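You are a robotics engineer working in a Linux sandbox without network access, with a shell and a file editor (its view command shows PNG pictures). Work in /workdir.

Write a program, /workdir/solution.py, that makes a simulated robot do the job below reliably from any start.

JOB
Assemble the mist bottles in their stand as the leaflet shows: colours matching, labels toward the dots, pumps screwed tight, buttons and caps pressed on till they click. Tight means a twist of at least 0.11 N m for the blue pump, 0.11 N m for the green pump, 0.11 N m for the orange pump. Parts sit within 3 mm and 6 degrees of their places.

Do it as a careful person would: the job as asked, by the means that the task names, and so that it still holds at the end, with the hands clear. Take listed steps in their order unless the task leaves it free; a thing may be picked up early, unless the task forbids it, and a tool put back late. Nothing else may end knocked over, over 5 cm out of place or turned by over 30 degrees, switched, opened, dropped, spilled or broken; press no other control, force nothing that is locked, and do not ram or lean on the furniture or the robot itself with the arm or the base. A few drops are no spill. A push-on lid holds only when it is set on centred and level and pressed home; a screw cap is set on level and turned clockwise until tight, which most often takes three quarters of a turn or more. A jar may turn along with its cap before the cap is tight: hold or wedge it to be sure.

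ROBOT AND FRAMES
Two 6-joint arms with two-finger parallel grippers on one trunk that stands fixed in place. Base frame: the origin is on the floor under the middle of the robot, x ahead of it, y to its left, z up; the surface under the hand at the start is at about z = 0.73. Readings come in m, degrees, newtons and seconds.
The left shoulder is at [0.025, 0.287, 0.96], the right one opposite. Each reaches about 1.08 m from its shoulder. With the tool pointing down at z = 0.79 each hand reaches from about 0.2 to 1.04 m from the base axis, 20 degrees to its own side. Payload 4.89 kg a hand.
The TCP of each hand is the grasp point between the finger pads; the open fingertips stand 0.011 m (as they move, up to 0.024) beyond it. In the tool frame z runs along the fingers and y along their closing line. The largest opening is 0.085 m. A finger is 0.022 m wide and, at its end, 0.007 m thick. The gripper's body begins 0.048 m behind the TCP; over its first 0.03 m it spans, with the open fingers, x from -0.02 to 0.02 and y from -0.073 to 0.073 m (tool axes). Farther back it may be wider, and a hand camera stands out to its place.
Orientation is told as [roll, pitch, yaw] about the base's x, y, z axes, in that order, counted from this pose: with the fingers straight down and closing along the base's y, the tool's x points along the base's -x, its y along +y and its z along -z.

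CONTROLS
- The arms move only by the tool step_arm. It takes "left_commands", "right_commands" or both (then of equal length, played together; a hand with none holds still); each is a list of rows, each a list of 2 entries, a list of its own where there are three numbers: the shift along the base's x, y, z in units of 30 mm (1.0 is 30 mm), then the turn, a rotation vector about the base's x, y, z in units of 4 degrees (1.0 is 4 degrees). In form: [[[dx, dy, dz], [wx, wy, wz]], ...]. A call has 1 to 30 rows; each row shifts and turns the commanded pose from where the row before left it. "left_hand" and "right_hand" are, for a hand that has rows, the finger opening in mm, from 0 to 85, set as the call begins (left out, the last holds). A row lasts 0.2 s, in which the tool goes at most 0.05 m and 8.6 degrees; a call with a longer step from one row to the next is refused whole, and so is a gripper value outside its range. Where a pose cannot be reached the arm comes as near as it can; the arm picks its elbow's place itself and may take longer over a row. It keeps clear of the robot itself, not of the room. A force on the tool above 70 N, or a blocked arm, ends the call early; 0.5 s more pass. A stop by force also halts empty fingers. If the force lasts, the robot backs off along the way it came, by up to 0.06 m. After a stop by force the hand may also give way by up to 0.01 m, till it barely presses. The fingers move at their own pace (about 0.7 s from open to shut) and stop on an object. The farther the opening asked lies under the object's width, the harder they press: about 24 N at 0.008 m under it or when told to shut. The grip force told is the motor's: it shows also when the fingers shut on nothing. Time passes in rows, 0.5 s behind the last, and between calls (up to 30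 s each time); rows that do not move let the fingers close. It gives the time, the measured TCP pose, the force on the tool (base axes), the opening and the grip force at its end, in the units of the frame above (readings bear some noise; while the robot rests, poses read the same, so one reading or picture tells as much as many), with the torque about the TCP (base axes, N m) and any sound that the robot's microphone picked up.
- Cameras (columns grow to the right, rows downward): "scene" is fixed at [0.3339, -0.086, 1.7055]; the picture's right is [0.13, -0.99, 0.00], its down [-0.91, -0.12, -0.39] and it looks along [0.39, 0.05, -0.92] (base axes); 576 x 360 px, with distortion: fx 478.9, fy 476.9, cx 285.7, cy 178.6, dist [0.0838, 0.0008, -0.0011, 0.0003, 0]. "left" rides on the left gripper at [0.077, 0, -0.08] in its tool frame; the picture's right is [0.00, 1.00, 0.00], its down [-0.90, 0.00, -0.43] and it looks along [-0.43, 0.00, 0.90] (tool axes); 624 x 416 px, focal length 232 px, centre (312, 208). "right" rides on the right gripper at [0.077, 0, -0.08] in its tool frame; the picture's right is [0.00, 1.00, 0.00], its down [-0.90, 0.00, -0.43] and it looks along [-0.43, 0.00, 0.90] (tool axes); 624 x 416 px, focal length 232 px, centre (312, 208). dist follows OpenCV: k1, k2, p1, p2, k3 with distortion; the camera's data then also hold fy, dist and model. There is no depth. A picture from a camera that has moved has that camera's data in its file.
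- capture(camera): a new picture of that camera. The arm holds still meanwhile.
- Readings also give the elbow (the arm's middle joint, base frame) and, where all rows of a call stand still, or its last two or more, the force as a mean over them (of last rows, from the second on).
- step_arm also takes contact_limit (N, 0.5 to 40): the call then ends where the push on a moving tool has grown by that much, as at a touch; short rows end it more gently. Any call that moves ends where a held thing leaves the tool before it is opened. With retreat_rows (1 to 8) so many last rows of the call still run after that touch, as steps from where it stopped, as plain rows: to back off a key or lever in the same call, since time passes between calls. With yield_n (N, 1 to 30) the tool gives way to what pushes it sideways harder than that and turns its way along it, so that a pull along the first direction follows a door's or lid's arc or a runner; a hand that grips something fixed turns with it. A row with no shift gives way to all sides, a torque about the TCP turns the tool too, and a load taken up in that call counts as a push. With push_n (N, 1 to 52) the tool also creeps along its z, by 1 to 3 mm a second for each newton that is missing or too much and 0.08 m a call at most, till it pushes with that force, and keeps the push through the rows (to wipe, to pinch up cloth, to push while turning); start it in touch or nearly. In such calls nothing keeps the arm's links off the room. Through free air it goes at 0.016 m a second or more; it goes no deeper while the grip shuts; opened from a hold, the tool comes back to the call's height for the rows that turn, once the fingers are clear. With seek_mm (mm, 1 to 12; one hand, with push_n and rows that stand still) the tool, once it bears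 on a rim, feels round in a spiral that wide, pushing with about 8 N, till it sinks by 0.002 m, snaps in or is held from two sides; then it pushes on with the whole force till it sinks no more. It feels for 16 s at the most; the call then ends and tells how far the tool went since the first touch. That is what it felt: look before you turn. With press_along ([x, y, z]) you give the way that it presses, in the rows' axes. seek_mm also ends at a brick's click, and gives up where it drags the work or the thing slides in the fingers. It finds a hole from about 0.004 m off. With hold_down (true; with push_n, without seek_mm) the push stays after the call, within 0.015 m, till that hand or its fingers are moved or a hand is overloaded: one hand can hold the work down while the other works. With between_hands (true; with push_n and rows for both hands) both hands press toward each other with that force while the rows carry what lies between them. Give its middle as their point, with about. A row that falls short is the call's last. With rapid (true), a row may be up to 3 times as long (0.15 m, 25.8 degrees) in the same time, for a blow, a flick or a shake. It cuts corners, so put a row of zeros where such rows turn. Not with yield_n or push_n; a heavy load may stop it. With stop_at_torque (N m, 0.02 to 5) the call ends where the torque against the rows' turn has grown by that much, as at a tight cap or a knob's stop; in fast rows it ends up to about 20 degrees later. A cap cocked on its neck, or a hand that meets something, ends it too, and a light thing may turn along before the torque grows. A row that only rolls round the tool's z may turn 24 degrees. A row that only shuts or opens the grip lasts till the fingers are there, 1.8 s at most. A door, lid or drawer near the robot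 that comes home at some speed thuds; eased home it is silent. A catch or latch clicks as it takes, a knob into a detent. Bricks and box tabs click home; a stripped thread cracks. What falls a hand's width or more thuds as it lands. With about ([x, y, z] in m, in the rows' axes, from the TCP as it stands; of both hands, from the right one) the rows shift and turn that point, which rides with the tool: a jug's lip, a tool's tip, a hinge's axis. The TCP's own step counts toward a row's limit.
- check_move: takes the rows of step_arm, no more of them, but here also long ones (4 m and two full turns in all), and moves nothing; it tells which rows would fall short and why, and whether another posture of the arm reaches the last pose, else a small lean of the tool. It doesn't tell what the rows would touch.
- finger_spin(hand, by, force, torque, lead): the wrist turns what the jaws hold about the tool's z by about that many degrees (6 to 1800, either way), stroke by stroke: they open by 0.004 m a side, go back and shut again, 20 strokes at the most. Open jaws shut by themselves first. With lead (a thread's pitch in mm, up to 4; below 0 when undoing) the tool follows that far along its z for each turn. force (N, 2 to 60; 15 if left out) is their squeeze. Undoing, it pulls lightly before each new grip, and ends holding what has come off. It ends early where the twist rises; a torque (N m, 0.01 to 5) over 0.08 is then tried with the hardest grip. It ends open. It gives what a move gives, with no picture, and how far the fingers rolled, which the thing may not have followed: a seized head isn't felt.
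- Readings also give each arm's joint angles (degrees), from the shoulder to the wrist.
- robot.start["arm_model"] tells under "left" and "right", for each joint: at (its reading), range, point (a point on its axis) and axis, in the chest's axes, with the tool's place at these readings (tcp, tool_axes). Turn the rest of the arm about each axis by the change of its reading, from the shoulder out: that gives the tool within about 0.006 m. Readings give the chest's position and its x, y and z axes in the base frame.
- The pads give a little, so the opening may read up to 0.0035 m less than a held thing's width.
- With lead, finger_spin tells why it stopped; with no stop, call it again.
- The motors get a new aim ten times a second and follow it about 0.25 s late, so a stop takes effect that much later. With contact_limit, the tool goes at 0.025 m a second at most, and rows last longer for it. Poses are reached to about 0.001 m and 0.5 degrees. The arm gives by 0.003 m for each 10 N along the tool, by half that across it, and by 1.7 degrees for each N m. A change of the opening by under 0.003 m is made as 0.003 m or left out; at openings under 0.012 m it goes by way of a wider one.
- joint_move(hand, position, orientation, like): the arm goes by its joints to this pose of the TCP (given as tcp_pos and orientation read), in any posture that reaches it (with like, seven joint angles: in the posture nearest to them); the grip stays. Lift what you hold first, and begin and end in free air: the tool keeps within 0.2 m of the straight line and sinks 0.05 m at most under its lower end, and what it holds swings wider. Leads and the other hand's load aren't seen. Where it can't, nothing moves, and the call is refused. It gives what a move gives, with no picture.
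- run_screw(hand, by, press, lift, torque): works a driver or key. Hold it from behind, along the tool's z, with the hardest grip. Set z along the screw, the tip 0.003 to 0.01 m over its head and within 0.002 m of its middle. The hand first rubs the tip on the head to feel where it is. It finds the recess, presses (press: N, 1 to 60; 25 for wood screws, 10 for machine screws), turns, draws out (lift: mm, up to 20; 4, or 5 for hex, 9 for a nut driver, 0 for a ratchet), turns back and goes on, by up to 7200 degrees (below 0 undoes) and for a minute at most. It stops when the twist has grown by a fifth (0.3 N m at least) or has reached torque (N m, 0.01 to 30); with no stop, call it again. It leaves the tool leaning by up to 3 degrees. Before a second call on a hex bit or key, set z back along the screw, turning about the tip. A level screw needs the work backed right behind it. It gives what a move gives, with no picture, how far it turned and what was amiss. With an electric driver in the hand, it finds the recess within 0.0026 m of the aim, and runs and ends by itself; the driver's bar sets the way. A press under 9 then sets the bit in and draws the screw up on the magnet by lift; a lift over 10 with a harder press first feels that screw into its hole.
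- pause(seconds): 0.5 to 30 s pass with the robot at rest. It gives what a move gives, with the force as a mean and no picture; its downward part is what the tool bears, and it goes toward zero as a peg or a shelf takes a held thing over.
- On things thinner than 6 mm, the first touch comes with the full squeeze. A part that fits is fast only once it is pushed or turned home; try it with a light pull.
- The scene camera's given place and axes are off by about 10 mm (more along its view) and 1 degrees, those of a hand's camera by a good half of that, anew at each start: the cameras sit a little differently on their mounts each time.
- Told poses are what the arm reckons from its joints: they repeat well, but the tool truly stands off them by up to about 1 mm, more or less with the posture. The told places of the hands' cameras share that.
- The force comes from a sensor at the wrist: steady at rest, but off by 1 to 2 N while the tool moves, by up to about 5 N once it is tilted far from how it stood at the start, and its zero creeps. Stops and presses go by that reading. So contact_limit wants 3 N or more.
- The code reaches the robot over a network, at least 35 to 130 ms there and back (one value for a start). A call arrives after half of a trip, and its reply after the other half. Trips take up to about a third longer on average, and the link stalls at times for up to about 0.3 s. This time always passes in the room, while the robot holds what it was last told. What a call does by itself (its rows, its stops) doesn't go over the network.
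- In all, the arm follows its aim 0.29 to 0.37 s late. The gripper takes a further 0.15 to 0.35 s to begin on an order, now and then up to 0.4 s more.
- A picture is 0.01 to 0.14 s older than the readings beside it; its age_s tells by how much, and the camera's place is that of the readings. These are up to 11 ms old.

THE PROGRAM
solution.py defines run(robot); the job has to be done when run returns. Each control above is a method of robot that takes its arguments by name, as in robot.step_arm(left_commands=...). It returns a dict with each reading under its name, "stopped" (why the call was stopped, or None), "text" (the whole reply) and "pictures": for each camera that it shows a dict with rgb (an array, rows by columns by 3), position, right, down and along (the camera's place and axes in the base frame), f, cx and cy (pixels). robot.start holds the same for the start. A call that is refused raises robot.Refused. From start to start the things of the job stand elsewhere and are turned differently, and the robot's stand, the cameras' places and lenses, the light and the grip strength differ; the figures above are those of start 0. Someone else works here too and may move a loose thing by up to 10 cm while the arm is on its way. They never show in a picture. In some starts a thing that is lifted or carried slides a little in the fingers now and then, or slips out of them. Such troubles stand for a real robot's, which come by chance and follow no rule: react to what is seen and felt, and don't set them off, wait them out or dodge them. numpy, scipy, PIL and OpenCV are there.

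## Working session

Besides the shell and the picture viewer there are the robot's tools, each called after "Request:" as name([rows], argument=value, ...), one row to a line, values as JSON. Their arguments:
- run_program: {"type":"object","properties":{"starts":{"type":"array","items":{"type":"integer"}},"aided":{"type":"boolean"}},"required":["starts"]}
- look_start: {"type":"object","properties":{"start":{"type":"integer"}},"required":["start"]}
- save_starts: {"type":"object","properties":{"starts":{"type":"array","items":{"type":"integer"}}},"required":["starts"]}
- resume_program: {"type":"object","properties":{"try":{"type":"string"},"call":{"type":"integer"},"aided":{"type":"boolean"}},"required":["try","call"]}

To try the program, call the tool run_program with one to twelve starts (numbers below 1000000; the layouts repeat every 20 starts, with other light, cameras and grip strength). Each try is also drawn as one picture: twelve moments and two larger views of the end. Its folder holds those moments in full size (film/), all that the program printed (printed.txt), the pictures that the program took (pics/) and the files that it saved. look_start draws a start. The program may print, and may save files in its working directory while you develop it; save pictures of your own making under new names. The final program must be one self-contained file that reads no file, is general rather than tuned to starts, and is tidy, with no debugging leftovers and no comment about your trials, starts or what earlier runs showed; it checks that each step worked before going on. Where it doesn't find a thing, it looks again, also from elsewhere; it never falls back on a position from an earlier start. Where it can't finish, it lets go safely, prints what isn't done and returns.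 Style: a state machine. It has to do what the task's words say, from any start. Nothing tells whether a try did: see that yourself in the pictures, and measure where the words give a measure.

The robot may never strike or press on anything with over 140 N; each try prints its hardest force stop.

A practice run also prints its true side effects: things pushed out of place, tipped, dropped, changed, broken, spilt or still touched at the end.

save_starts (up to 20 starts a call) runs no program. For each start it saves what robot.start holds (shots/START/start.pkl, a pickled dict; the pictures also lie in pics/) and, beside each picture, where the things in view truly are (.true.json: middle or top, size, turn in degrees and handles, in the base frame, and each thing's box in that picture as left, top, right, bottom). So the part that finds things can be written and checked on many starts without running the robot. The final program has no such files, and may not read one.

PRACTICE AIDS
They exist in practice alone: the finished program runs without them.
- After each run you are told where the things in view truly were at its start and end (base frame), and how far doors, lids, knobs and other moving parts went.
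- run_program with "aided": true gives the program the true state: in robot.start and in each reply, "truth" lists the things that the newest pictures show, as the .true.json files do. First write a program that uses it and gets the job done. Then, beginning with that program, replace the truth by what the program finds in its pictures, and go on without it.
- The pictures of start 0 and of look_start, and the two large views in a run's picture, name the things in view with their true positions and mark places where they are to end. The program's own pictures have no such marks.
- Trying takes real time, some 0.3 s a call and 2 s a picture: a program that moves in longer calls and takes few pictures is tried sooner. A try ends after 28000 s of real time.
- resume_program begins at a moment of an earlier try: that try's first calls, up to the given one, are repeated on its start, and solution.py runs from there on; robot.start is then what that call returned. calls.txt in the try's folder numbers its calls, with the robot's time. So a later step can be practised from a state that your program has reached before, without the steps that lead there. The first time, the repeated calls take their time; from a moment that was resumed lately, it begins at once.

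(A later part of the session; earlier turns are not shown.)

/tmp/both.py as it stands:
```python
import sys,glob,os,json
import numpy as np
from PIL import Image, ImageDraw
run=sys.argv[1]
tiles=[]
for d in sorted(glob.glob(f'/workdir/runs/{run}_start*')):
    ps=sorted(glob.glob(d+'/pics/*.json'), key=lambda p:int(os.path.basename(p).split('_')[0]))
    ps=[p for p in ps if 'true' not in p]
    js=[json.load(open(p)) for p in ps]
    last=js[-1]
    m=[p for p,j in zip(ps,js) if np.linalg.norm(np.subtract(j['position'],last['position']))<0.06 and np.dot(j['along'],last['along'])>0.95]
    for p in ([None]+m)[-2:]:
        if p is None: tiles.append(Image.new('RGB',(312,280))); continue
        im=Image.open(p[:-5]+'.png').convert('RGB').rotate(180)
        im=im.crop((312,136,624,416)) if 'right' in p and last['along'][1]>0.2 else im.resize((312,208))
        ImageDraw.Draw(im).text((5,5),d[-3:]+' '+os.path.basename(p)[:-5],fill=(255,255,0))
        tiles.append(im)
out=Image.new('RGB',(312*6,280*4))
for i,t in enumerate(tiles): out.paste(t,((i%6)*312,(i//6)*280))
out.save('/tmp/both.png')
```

Request:
run_program(starts=[124,125,126,127,128,129,130,131,132,133,134,139], aided=false)

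```text
start 124: the program ran to its end; ended at 1072 s after 433 calls; force stops 0; side effects: none; picture: runs/037_start124/film.png
truly, at the start (base frame, m): blue mist bottle middle [0.566, 0.279, 0.795], turned 167.0 degrees; green mist bottle middle [0.755, 0.165, 0.795], turned -21.0 degrees; orange mist bottle middle [0.412, 0.244, 0.747], turned 83.0 degrees; blue pump middle [0.75, -0.23, 0.807], turned -90.0 degrees; blue spray button middle [0.598, -0.253, 0.749], turned 171.0 degrees; blue dust cap middle [0.539, -0.255, 0.753], turned -112.0 degrees; green pump middle [0.75, -0.12, 0.807], turned -90.0 degrees; green spray button middle [0.625, -0.087, 0.749], turned -67.0 degrees; green dust cap middle [0.711, -0.31, 0.744], turned -101.0 degrees; orange pump middle [0.75, -0.175, 0.807], turned -90.0 degrees; orange spray button middle [0.515, -0.115, 0.749], turned -71.0 degrees; orange dust cap middle [0.689, -0.185, 0.753], turned -105.0 degrees; bottle stand middle [0.619, 0.05, 0.76], turned -90.0 degrees; mist bottle board middle [0.665, 0.05, 0.78], turned -90.0 degrees
truly, at the end (base frame, m): blue mist bottle middle [0.625, 0.112, 0.803], turned -91.0 degrees; green mist bottle middle [0.625, 0.05, 0.803], turned -91.0 degrees; orange mist bottle middle [0.625, -0.012, 0.803], turned -91.0 degrees; blue pump middle [0.625, 0.112, 0.82], turned -82.0 degrees; blue spray button middle [0.625, 0.112, 0.877], turned 179.0 degrees; blue dust cap middle [0.625, 0.112, 0.875], turned -150.0 degrees; green pump middle [0.625, 0.05, 0.82], turned -127.0 degrees; green spray button middle [0.625, 0.05, 0.877], turned -134.0 degrees; green dust cap middle [0.625, 0.05, 0.875], turned -96.0 degrees; orange pump middle [0.625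, -0.012, 0.82], turned -121.0 degrees; orange spray button middle [0.625, -0.012, 0.877], turned -69.0 degrees; orange dust cap middle [0.625, -0.012, 0.875], turned -64.0 degrees
truly, parts that move: light switch rocker turns from -7 (shut) to 7 (open) degrees: 7 at the start, 7 to 7 on the way, 7 at the end
The orange bottle has slid in the fingers.
All three bottles are assembled.

start 125: the program ran to its end; ended at 1084 s after 433 calls; force stops 0; side effects: none; picture: runs/037_start125/film.png
truly, at the start (base frame, m): blue mist bottle middle [0.534, 0.267, 0.795], turned 116.0 degrees; green mist bottle middle [0.796, 0.026, 0.795], turned 127.0 degrees; orange mist bottle middle [0.574, 0.447, 0.747], turned 91.0 degrees; blue pump middle [0.75, -0.23, 0.807], turned -90.0 degrees; blue spray button middle [0.539, 0.133, 0.749], turned 28.0 degrees; blue dust cap middle [0.576, -0.232, 0.753], turned 154.0 degrees; green pump middle [0.75, -0.12, 0.807], turned -90.0 degrees; green spray button middle [0.52, -0.199, 0.749], turned -34.0 degrees; green dust cap middle [0.509, -0.272, 0.753], turned 152.0 degrees; orange pump middle [0.75, -0.175, 0.807], turned -90.0 degrees; orange spray button middle [0.547, 0.034, 0.749], turned -81.0 degrees; orange dust cap middle [0.629, -0.235, 0.753], turned 164.0 degrees; bottle stand middle [0.619, 0.05, 0.76], turned -90.0 degrees; mist bottle board middle [0.665, 0.05, 0.78], turned -90.0 degrees; mist bottle leaflet middle [0.933, 0.05, 0.863], turned -90.0 degrees
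truly, at the end (base frame, m): blue mist bottle middle [0.626, 0.112, 0.803], turned -90.0 degrees; green mist bottle middle [0.626, 0.051, 0.803], turned -90.0 degrees; orange mist bottle middle [0.626, -0.012, 0.803], turned -89.0 degrees; blue pump middle [0.626, 0.112, 0.82], turned -77.0 degrees; blue spray button middle [0.626, 0.112, 0.877], turned 20.0 degrees; blue dust cap middle [0.626, 0.112, 0.875], turned 134.0 degrees; green pump middle [0.626, 0.051, 0.82], turned -128.0 degrees; green spray button middle [0.626, 0.051, 0.877], turned -33.0 degrees; green dust cap middle [0.626, 0.051, 0.875], turned 139.0 degrees; orange pump middle [0.626, -0.012, 0.82], turned -121.0 degrees; orange spray button middle [0.626, -0.012, 0.877], turned -88.0 degrees; orange dust cap middle [0.626, -0.012, 0.875], turned -160.0 degrees
FIT: the left arm was stopped: stopped in row 16 (left hand): the held thing left the tool; the commanded pose is now the measured one
The green bottle has slipped out of the fingers.
The orange bottle has slid in the fingers.
The green cap is not where it was seen.
All three bottles are assembled.

start 126: the program ran to its end; ended at 1043 s after 418 calls; force stops 0; side effects: none; picture: runs/037_start126/film.png
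truly, at the start (base frame, m): blue mist bottle middle [0.732, 0.247, 0.795], turned 178.0 degrees; green mist bottle middle [0.794, 0.15, 0.795], turned 84.0 degrees; orange mist bottle middle [0.524, -0.021, 0.795], turned -136.0 degrees; blue pump middle [0.75, -0.33, 0.807], turned -90.0 degrees; blue spray button middle [0.513, -0.342, 0.749], turned 77.0 degrees; blue dust cap middle [0.51, -0.13, 0.753], turned -113.0 degrees; green pump middle [0.75, -0.22, 0.807], turned -90.0 degrees; green spray button middle [0.583, -0.186, 0.749], turned 57.0 degrees; green dust cap middle [0.791, -0.408, 0.744], turned -84.0 degrees; orange pump middle [0.75, -0.275, 0.807], turned -90.0 degrees; orange spray button middle [0.593, -0.247, 0.749], turned -130.0 degrees; orange dust cap middle [0.671, -0.308, 0.753], turned 128.0 degrees; bottle stand middle [0.619, -0.05, 0.76], turned -90.0 degrees; mist bottle board middle [0.665, -0.05, 0.78], turned -90.0 degrees
truly, at the end (base frame, m): blue mist bottle middle [0.626, 0.012, 0.803], turned -90.0 degrees; green mist bottle middle [0.626, -0.05, 0.803], turned -90.0 degrees; orange mist bottle middle [0.626, -0.112, 0.803], turned -90.0 degrees; blue pump middle [0.626, 0.012, 0.82], turned -71.0 degrees; blue dust cap middle [0.626, 0.012, 0.875], turned -171.0 degrees; green pump middle [0.626, -0.05, 0.82], turned -117.0 degrees; green spray button middle [0.626, -0.05, 0.877], turned 148.0 degrees; green dust cap middle [0.626, -0.05, 0.875], turned -152.0 degrees; orange pump middle [0.626, -0.112, 0.82], turned -29.0 degrees; orange spray button middle [0.626, -0.112, 0.877], turned -116.0 degrees; orange dust cap middle [0.626, -0.112, 0.875], turned -149.0 degrees
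All three bottles are assembled.

start 127: the program ran to its end; ended at 1118 s after 424 calls; force stops 0; side effects: none; picture: runs/037_start127/film.png
truly, at the start (base frame, m): blue mist bottle middle [0.527, 0.31, 0.795], turned -4.0 degrees; green mist bottle middle [0.659, 0.261, 0.795], turned 46.0 degrees; orange mist bottle middle [0.565, 0.373, 0.795], turned 152.0 degrees; blue pump middle [0.75, -0.23, 0.807], turned -90.0 degrees; blue spray button middle [0.707, -0.177, 0.749], turned 124.0 degrees; blue dust cap middle [0.796, -0.221, 0.753], turned 114.0 degrees; green pump middle [0.75, -0.12, 0.807], turned -90.0 degrees; green spray button middle [0.534, 0.077, 0.749], turned 153.0 degrees; green dust cap middle [0.793, -0.18, 0.753], turned -79.0 degrees; orange pump middle [0.75, -0.175, 0.807], turned -90.0 degrees; orange spray button middle [0.512, -0.1, 0.749], turned 12.0 degrees; orange dust cap middle [0.534, -0.221, 0.753], turned -48.0 degrees; bottle stand middle [0.619, 0.05, 0.76], turned -90.0 degrees; mist bottle board middle [0.665, 0.05, 0.78], turned -90.0 degrees
truly, at the end (base frame, m): blue mist bottle middle [0.626, 0.112, 0.803], turned -90.0 degrees; green mist bottle middle [0.626, 0.05, 0.803], turned -91.0 degrees; orange mist bottle middle [0.626, -0.012, 0.803], turned -89.0 degrees; blue pump middle [0.626, 0.112, 0.82], turned -83.0 degrees; blue spray button middle [0.626, 0.112, 0.877], turned 140.0 degrees; blue dust cap middle [0.626, 0.112, 0.875], turned -161.0 degrees; green pump middle [0.626, 0.05, 0.82], turned -118.0 degrees; green spray button middle [0.626, 0.05, 0.877], turned 162.0 degrees; green dust cap middle [0.626, 0.05, 0.875], turned -37.0 degrees; orange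 pump middle [0.626, -0.012, 0.82], turned -131.0 degrees; orange spray button middle [0.626, -0.012, 0.877], turned 8.0 degrees; orange dust cap middle [0.626, -0.012, 0.875], turned -61.0 degrees
There is no room to take the green cap.
There is no room to take the blue cap.
There is no room to take the green cap.
There is no room to take the blue cap.
All three bottles are assembled.

start 128: the program ran to its end; ended at 1070 s after 421 calls; force stops 0; side effects: none; picture: runs/037_start128/film.png
truly, at the start (base frame, m): blue mist bottle middle [0.58, 0.117, 0.795], turned -96.0 degrees; green mist bottle middle [0.733, 0.145, 0.795], turned 56.0 degrees; orange mist bottle middle [0.707, 0.243, 0.795], turned 142.0 degrees; blue pump middle [0.8, -0.33, 0.807], turned -90.0 degrees; blue spray button middle [0.603, 0.055, 0.749], turned 80.0 degrees; blue dust cap middle [0.636, -0.238, 0.753], turned -102.0 degrees; green pump middle [0.8, -0.22, 0.807], turned -90.0 degrees; green spray button middle [0.589, -0.281, 0.749], turned 50.0 degrees; green dust cap middle [0.851, -0.322, 0.753], turned -84.0 degrees; orange pump middle [0.8, -0.275, 0.807], turned -90.0 degrees; orange spray button middle [0.56, -0.183, 0.749], turned 119.0 degrees; orange dust cap middle [0.572, -0.053, 0.753], turned 58.0 degrees; bottle stand middle [0.669, -0.05, 0.76], turned -90.0 degrees
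truly, at the end (base frame, m): blue mist bottle middle [0.677, 0.011, 0.803], turned -89.0 degrees; green mist bottle middle [0.677, -0.05, 0.803], turned -89.0 degrees; orange mist bottle middle [0.677, -0.113, 0.803], turned -90.0 degrees; blue pump middle [0.677, 0.011, 0.82], turned -70.0 degrees; blue spray button middle [0.677, 0.011, 0.877], turned 158.0 degrees; blue dust cap middle [0.677, 0.011, 0.875], turned -171.0 degrees; green pump middle [0.677, -0.05, 0.82], turned -121.0 degrees; green spray button middle [0.677, -0.05, 0.877], turned 60.0 degrees; green dust cap middle [0.677, -0.05, 0.875], turned -35.0 degrees; orange pump middle [0.677, -0.113, 0.82], turned -118.0 degrees; orange spray button middle [0.677, -0.113, 0.877], turned 123.0 degrees; orange dust cap middle [0.677, -0.113, 0.875], turned 15.0 degrees
The orange bottle has slid in the fingers.
The blue button is not where it was seen.
All three bottles are assembled.

start 129: the program ran to its end; ended at 1167 s after 474 calls; force stops 0; side effects: none; picture: runs/037_start129/film.png
truly, at the start (base frame, m): blue mist bottle middle [0.656, 0.341, 0.795], turned -104.0 degrees; green mist bottle middle [0.731, -0.004, 0.795], turned -169.0 degrees; orange mist bottle middle [0.428, 0.18, 0.747], turned 101.0 degrees; blue pump middle [0.75, -0.23, 0.807], turned -90.0 degrees; blue spray button middle [0.515, -0.262, 0.749], turned 39.0 degrees; blue dust cap middle [0.635, -0.08, 0.753], turned 165.0 degrees; green pump middle [0.75, -0.12, 0.807], turned -90.0 degrees; green spray button middle [0.692, -0.301, 0.737], turned 147.0 degrees; green dust cap middle [0.84, -0.276, 0.746], turned 21.0 degrees; orange pump middle [0.75, -0.175, 0.807], turned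 -90.0 degrees; orange spray button middle [0.542, 0.07, 0.749], turned 143.0 degrees; orange dust cap middle [0.618, -0.237, 0.753], turned -130.0 degrees; bottle stand middle [0.619, 0.05, 0.76], turned -90.0 degrees; mist bottle board middle [0.665, 0.05, 0.78], turned -90.0 degrees; mist bottle leaflet middle [0.933, 0.05, 0.863], turned -90.0 degrees
truly, at the end (base frame, m): blue mist bottle middle [0.625, 0.112, 0.803], turned -88.0 degrees; green mist bottle middle [0.626, 0.05, 0.803], turned -91.0 degrees; orange mist bottle middle [0.626, -0.012, 0.803], turned -88.0 degrees; blue pump middle [0.625, 0.112, 0.82], turned -85.0 degrees; blue spray button middle [0.625, 0.112, 0.877], turned 51.0 degrees; blue dust cap middle [0.625, 0.112, 0.875], turned -161.0 degrees; green pump middle [0.626, 0.05, 0.82], turned -127.0 degrees; green spray button middle [0.626, 0.05, 0.877], turned -129.0 degrees; green dust cap middle [0.626, 0.05, 0.875], turned -12.0 degrees; orange pump middle [0.626, -0.012, 0.82], turned -120.0 degrees; orange spray button middle [0.626, -0.012, 0.877], turned 135.0 degrees; orange dust cap middle [0.626, -0.012, 0.875], turned -67.0 degrees
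All three bottles are assembled.

start 130: the program ran to its end; ended at 1020 s after 401 calls; force stops 0; side effects: none; picture: runs/037_start130/film.png
truly, at the start (base frame, m): blue mist bottle middle [0.526, 0.094, 0.795], turned 46.0 degrees; green mist bottle middle [0.796, 0.126, 0.795], turned 176.0 degrees; orange mist bottle middle [0.767, 0.242, 0.795], turned -19.0 degrees; blue pump middle [0.75, -0.28, 0.807], turned -90.0 degrees; blue spray button middle [0.546, -0.058, 0.749], turned 41.0 degrees; blue dust cap middle [0.54, -0.179, 0.753], turned -79.0 degrees; green pump middle [0.75, -0.17, 0.807], turned -90.0 degrees; green spray button middle [0.55, 0.007, 0.749], turned 39.0 degrees; green dust cap middle [0.603, -0.251, 0.753], turned -120.0 degrees; orange pump middle [0.75, -0.225, 0.807], turned -90.0 degrees; orange spray button middle [0.69, -0.26, 0.749], turned 138.0 degrees; orange dust cap middle [0.486, -0.229, 0.741], turned 177.0 degrees; bottle stand middle [0.619, 0.0, 0.76], turned -90.0 degrees; mist bottle board middle [0.665, 0.0, 0.78], turned -90.0 degrees
truly, at the end (base frame, m): blue mist bottle middle [0.626, 0.062, 0.803], turned -91.0 degrees; green mist bottle middle [0.626, 0.0, 0.803], turned -90.0 degrees; orange mist bottle middle [0.626, -0.062, 0.803], turned -92.0 degrees; blue pump middle [0.626, 0.062, 0.82], turned -87.0 degrees; blue spray button middle [0.626, 0.062, 0.877], turned 24.0 degrees; blue dust cap middle [0.626, 0.062, 0.875], turned -123.0 degrees; green pump middle [0.626, 0.0, 0.82], turned -130.0 degrees; green spray button middle [0.626, 0.0, 0.877], turned 32.0 degrees; green dust cap middle [0.626, 0.0, 0.875], turned -127.0 degrees; orange pump middle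 [0.626, -0.062, 0.82], turned -123.0 degrees; orange spray button middle [0.626, -0.062, 0.877], turned 149.0 degrees; orange dust cap middle [0.626, -0.062, 0.875], turned -178.0 degrees
SET_DOWN: the right arm was stopped: stopped in row 6 (right hand): the held thing left the tool; the commanded pose is now the measured one
The green cap has slipped out of the fingers.
All three bottles are assembled.

start 131: the program ran to its end; ended at 981 s after 413 calls; force stops 0; side effects: none; picture: runs/037_start131/film.png
truly, at the start (base frame, m): blue mist bottle middle [0.694, 0.303, 0.795], turned -103.0 degrees; green mist bottle middle [0.746, 0.015, 0.795], turned -86.0 degrees; orange mist bottle middle [0.465, 0.069, 0.795], turned -155.0 degrees; blue pump middle [0.7, -0.28, 0.807], turned -90.0 degrees; blue spray button middle [0.631, -0.249, 0.749], turned -106.0 degrees; blue dust cap middle [0.521, -0.224, 0.753], turned 13.0 degrees; green pump middle [0.7, -0.17, 0.807], turned -90.0 degrees; green spray button middle [0.554, -0.302, 0.749], turned 178.0 degrees; green dust cap middle [0.795, -0.298, 0.741], turned -4.0 degrees; orange pump middle [0.7, -0.225, 0.807], turned -90.0 degrees; orange spray button middle [0.745, -0.249, 0.749], turned -173.0 degrees; orange dust cap middle [0.486, -0.044, 0.753], turned 30.0 degrees; bottle stand middle [0.569, 0.0, 0.76], turned -90.0 degrees; mist bottle leaflet middle [0.883, 0.0, 0.863], turned -90.0 degrees; mist bottle board middle [0.615, 0.0, 0.78], turned -90.0 degrees
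truly, at the end (base frame, m): blue mist bottle middle [0.576, 0.063, 0.803], turned -89.0 degrees; green mist bottle middle [0.576, 0.001, 0.803], turned -90.0 degrees; orange mist bottle middle [0.576, -0.061, 0.803], turned -90.0 degrees; blue pump middle [0.576, 0.063, 0.82], turned -72.0 degrees; blue spray button middle [0.576, 0.063, 0.877], turned -94.0 degrees; blue dust cap middle [0.576, 0.063, 0.875], turned -35.0 degrees; green pump middle [0.576, 0.001, 0.82], turned -120.0 degrees; green spray button middle [0.576, 0.001, 0.877], turned -166.0 degrees; green dust cap middle [0.576, 0.001, 0.875], turned -153.0 degrees; orange pump middle [0.576, -0.061, 0.82], turned -118.0 degrees; orange spray button middle [0.576, -0.061, 0.877], turned -162.0 degrees; orange dust cap middle [0.576, -0.061, 0.875], turned 174.0 degrees
All three bottles are assembled.

start 132: the program ran to its end; ended at 1034 s after 433 calls; force stops 0; side effects: none; picture: runs/037_start132/film.png
truly, at the start (base frame, m): blue mist bottle middle [0.495, 0.197, 0.795], turned -84.0 degrees; green mist bottle middle [0.717, -0.061, 0.795], turned -120.0 degrees; orange mist bottle middle [0.475, -0.025, 0.795], turned 114.0 degrees; blue pump middle [0.7, -0.33, 0.807], turned -90.0 degrees; blue dust cap middle [0.538, -0.299, 0.753], turned 114.0 degrees; green pump middle [0.7, -0.22, 0.807], turned -90.0 degrees; green spray button middle [0.482, -0.148, 0.749], turned 59.0 degrees; green dust cap middle [0.482, -0.286, 0.753], turned 65.0 degrees; orange pump middle [0.7, -0.275, 0.807], turned -90.0 degrees; orange spray button middle [0.507, 0.036, 0.749], turned 125.0 degrees; orange dust cap middle [0.505, -0.363, 0.753], turned 50.0 degrees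; bottle stand middle [0.569, -0.05, 0.76], turned -90.0 degrees; mist bottle board middle [0.615, -0.05, 0.78], turned -90.0 degrees; mist bottle leaflet middle [0.883, -0.05, 0.863], turned -90.0 degrees
truly, at the end (base frame, m): blue mist bottle middle [0.576, 0.011, 0.803], turned -91.0 degrees; green mist bottle middle [0.576, -0.051, 0.803], turned -89.0 degrees; orange mist bottle middle [0.577, -0.112, 0.803], turned -89.0 degrees; blue pump middle [0.576, 0.011, 0.82], turned -67.0 degrees; blue spray button middle [0.576, 0.011, 0.877], turned 60.0 degrees; blue dust cap middle [0.576, 0.011, 0.875], turned -53.0 degrees; green pump middle [0.576, -0.051, 0.82], turned -127.0 degrees; green spray button middle [0.576, -0.051, 0.877], turned 54.0 degrees; green dust cap middle [0.576, -0.051, 0.875], turned 98.0 degrees; orange pump middle [0.577, -0.112, 0.82], turned -60.0 degrees; orange spray button middle [0.577, -0.112, 0.877], turned 133.0 degrees; orange dust cap middle [0.577, -0.112, 0.875], turned 20.0 degrees
truly, parts that move: light switch rocker turns from -7 (shut) to 7 (open) degrees: 7 at the start, 7 to 7 on the way, 7 at the end
FIT: the right arm was stopped: stopped in row 5 (right hand): the held thing left the tool; the commanded pose is now the measured one
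The orange pump has slipped out of the fingers.
The orange pump has slid in the fingers.
The orange button may have moved.
The orange button is not where it was seen.
All three bottles are assembled.

start 133: the program ran to its end; ended at 1135 s after 458 calls; force stops 0; side effects: none; picture: runs/037_start133/film.png
truly, at the start (base frame, m): blue mist bottle middle [0.459, 0.181, 0.795], turned 22.0 degrees; green mist bottle middle [0.724, 0.081, 0.795], turned 157.0 degrees; orange mist bottle middle [0.696, 0.181, 0.795], turned 110.0 degrees; blue pump middle [0.7, -0.38, 0.807], turned -90.0 degrees; blue spray button middle [0.487, -0.392, 0.749], turned -117.0 degrees; blue dust cap middle [0.555, -0.348, 0.753], turned 0.0 degrees; green pump middle [0.7, -0.27, 0.807], turned -90.0 degrees; green spray button middle [0.542, -0.386, 0.749], turned 127.0 degrees; green dust cap middle [0.485, -0.084, 0.753], turned 165.0 degrees; orange pump middle [0.7, -0.325, 0.807], turned -90.0 degrees; orange spray button middle [0.567, 0.024, 0.749], turned -41.0 degrees; orange dust cap middle [0.746, -0.351, 0.753], turned 127.0 degrees; bottle stand middle [0.569, -0.1, 0.76], turned -90.0 degrees; mist bottle board middle [0.615, -0.1, 0.78], turned -90.0 degrees; mist bottle leaflet middle [0.883, -0.1, 0.863], turned -90.0 degrees
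truly, at the end (base frame, m): blue mist bottle middle [0.575, -0.038, 0.803], turned -89.0 degrees; green mist bottle middle [0.575, -0.101, 0.803], turned -88.0 degrees; orange mist bottle middle [0.576, -0.163, 0.803], turned -90.0 degrees; blue pump middle [0.575, -0.038, 0.82], turned -67.0 degrees; blue spray button middle [0.575, -0.038, 0.877], turned -91.0 degrees; blue dust cap middle [0.575, -0.038, 0.875], turned -106.0 degrees; green pump middle [0.575, -0.101, 0.82], turned -28.0 degrees; green spray button middle [0.575, -0.101, 0.877], turned -129.0 degrees; green dust cap middle [0.575, -0.101, 0.875], turned 169.0 degrees; orange pump middle [0.576, -0.163, 0.82], turned -116.0 degrees; orange spray button middle [0.576, -0.163, 0.877], turned 75.0 degrees; orange dust cap middle [0.576, -0.163, 0.875], turned -157.0 degrees
The blue cap is not where it was seen.
All three bottles are assembled.

start 134: the program ran to its end; ended at 1025 s after 416 calls; force stops 0; side effects: none; picture: runs/037_start134/film.png
truly, at the start (base frame, m): blue mist bottle middle [0.568, 0.294, 0.795], turned -18.0 degrees; green mist bottle middle [0.668, 0.159, 0.795], turned 21.0 degrees; orange mist bottle middle [0.568, 0.139, 0.795], turned 53.0 degrees; blue pump middle [0.7, -0.28, 0.807], turned -90.0 degrees; blue spray button middle [0.491, 0.1, 0.749], turned -109.0 degrees; blue dust cap middle [0.5, -0.098, 0.753], turned -142.0 degrees; green pump middle [0.7, -0.17, 0.807], turned -90.0 degrees; green spray button middle [0.569, -0.127, 0.749], turned -144.0 degrees; green dust cap middle [0.659, -0.254, 0.753], turned -11.0 degrees; orange pump middle [0.7, -0.225, 0.807], turned -90.0 degrees; orange spray button middle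 [0.473, -0.171, 0.749], turned 87.0 degrees; orange dust cap middle [0.597, -0.372, 0.741], turned -75.0 degrees; bottle stand middle [0.569, 0.0, 0.76], turned -90.0 degrees; mist bottle board middle [0.615, 0.0, 0.78], turned -90.0 degrees; mist bottle leaflet middle [0.883, 0.0, 0.863], turned -90.0 degrees
truly, at the end (base frame, m): blue mist bottle middle [0.575, 0.063, 0.803], turned -90.0 degrees; green mist bottle middle [0.575, 0.0, 0.803], turned -89.0 degrees; orange mist bottle middle [0.576, -0.061, 0.803], turned -90.0 degrees; blue pump middle [0.575, 0.063, 0.82], turned -69.0 degrees; blue spray button middle [0.575, 0.063, 0.877], turned -107.0 degrees; blue dust cap middle [0.575, 0.063, 0.875], turned 174.0 degrees; green pump middle [0.575, 0.0, 0.82], turned -118.0 degrees; green spray button middle [0.575, 0.0, 0.877], turned 138.0 degrees; green dust cap middle [0.575, 0.0, 0.875], turned -57.0 degrees; orange pump middle [0.576, -0.061, 0.82], turned -120.0 degrees; orange spray button middle [0.576, -0.061, 0.877], turned 81.0 degrees; orange dust cap middle [0.576, -0.061, 0.875], turned 122.0 degrees
All three bottles are assembled.

start 139: the program ran to its end; ended at 1079 s after 438 calls; force stops 0; side effects: none; picture: runs/037_start139/film.png
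truly, at the start (base frame, m): blue mist bottle middle [0.618, 0.508, 0.747], turned 59.0 degrees; green mist bottle middle [0.777, 0.122, 0.795], turned 151.0 degrees; orange mist bottle middle [0.569, 0.237, 0.795], turned 167.0 degrees; blue pump middle [0.75, -0.18, 0.807], turned -90.0 degrees; blue spray button middle [0.509, -0.094, 0.749], turned -122.0 degrees; blue dust cap middle [0.512, 0.123, 0.753], turned 158.0 degrees; green pump middle [0.75, -0.07, 0.807], turned -90.0 degrees; green spray button middle [0.518, 0.016, 0.749], turned -123.0 degrees; green dust cap middle [0.602, -0.025, 0.753], turned -48.0 degrees; orange pump middle [0.75, -0.125, 0.807], turned -90.0 degrees; orange spray button middle [0.629, -0.248, 0.737], turned -2.0 degrees; orange dust cap middle [0.811, -0.173, 0.753], turned -180.0 degrees; bottle stand middle [0.619, 0.1, 0.76], turned -90.0 degrees; mist bottle board middle [0.665, 0.1, 0.78], turned -90.0 degrees
truly, at the end (base frame, m): blue mist bottle middle [0.626, 0.162, 0.803], turned -92.0 degrees; green mist bottle middle [0.626, 0.1, 0.803], turned -90.0 degrees; orange mist bottle middle [0.626, 0.039, 0.803], turned -91.0 degrees; blue pump middle [0.626, 0.162, 0.82], turned -90.0 degrees; blue dust cap middle [0.626, 0.162, 0.875], turned 8.0 degrees; green pump middle [0.626, 0.1, 0.82], turned -119.0 degrees; green spray button middle [0.626, 0.1, 0.877], turned -111.0 degrees; green dust cap middle [0.626, 0.1, 0.875], turned -119.0 degrees; orange pump middle [0.626, 0.039, 0.82], turned -122.0 degrees; orange spray button middle [0.626, 0.039, 0.877], turned -141.0 degrees; orange dust cap middle [0.626, 0.039, 0.875], turned -157.0 degrees
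truly, parts that move: light switch rocker turns from -7 (shut) to 7 (open) degrees: 7 at the start, 7 to 7 on the way, 7 at the end
All three bottles are assembled.
```

```bash
cd /workdir/runs; python /tmp/both.py 037
```

```text
(no output)
```

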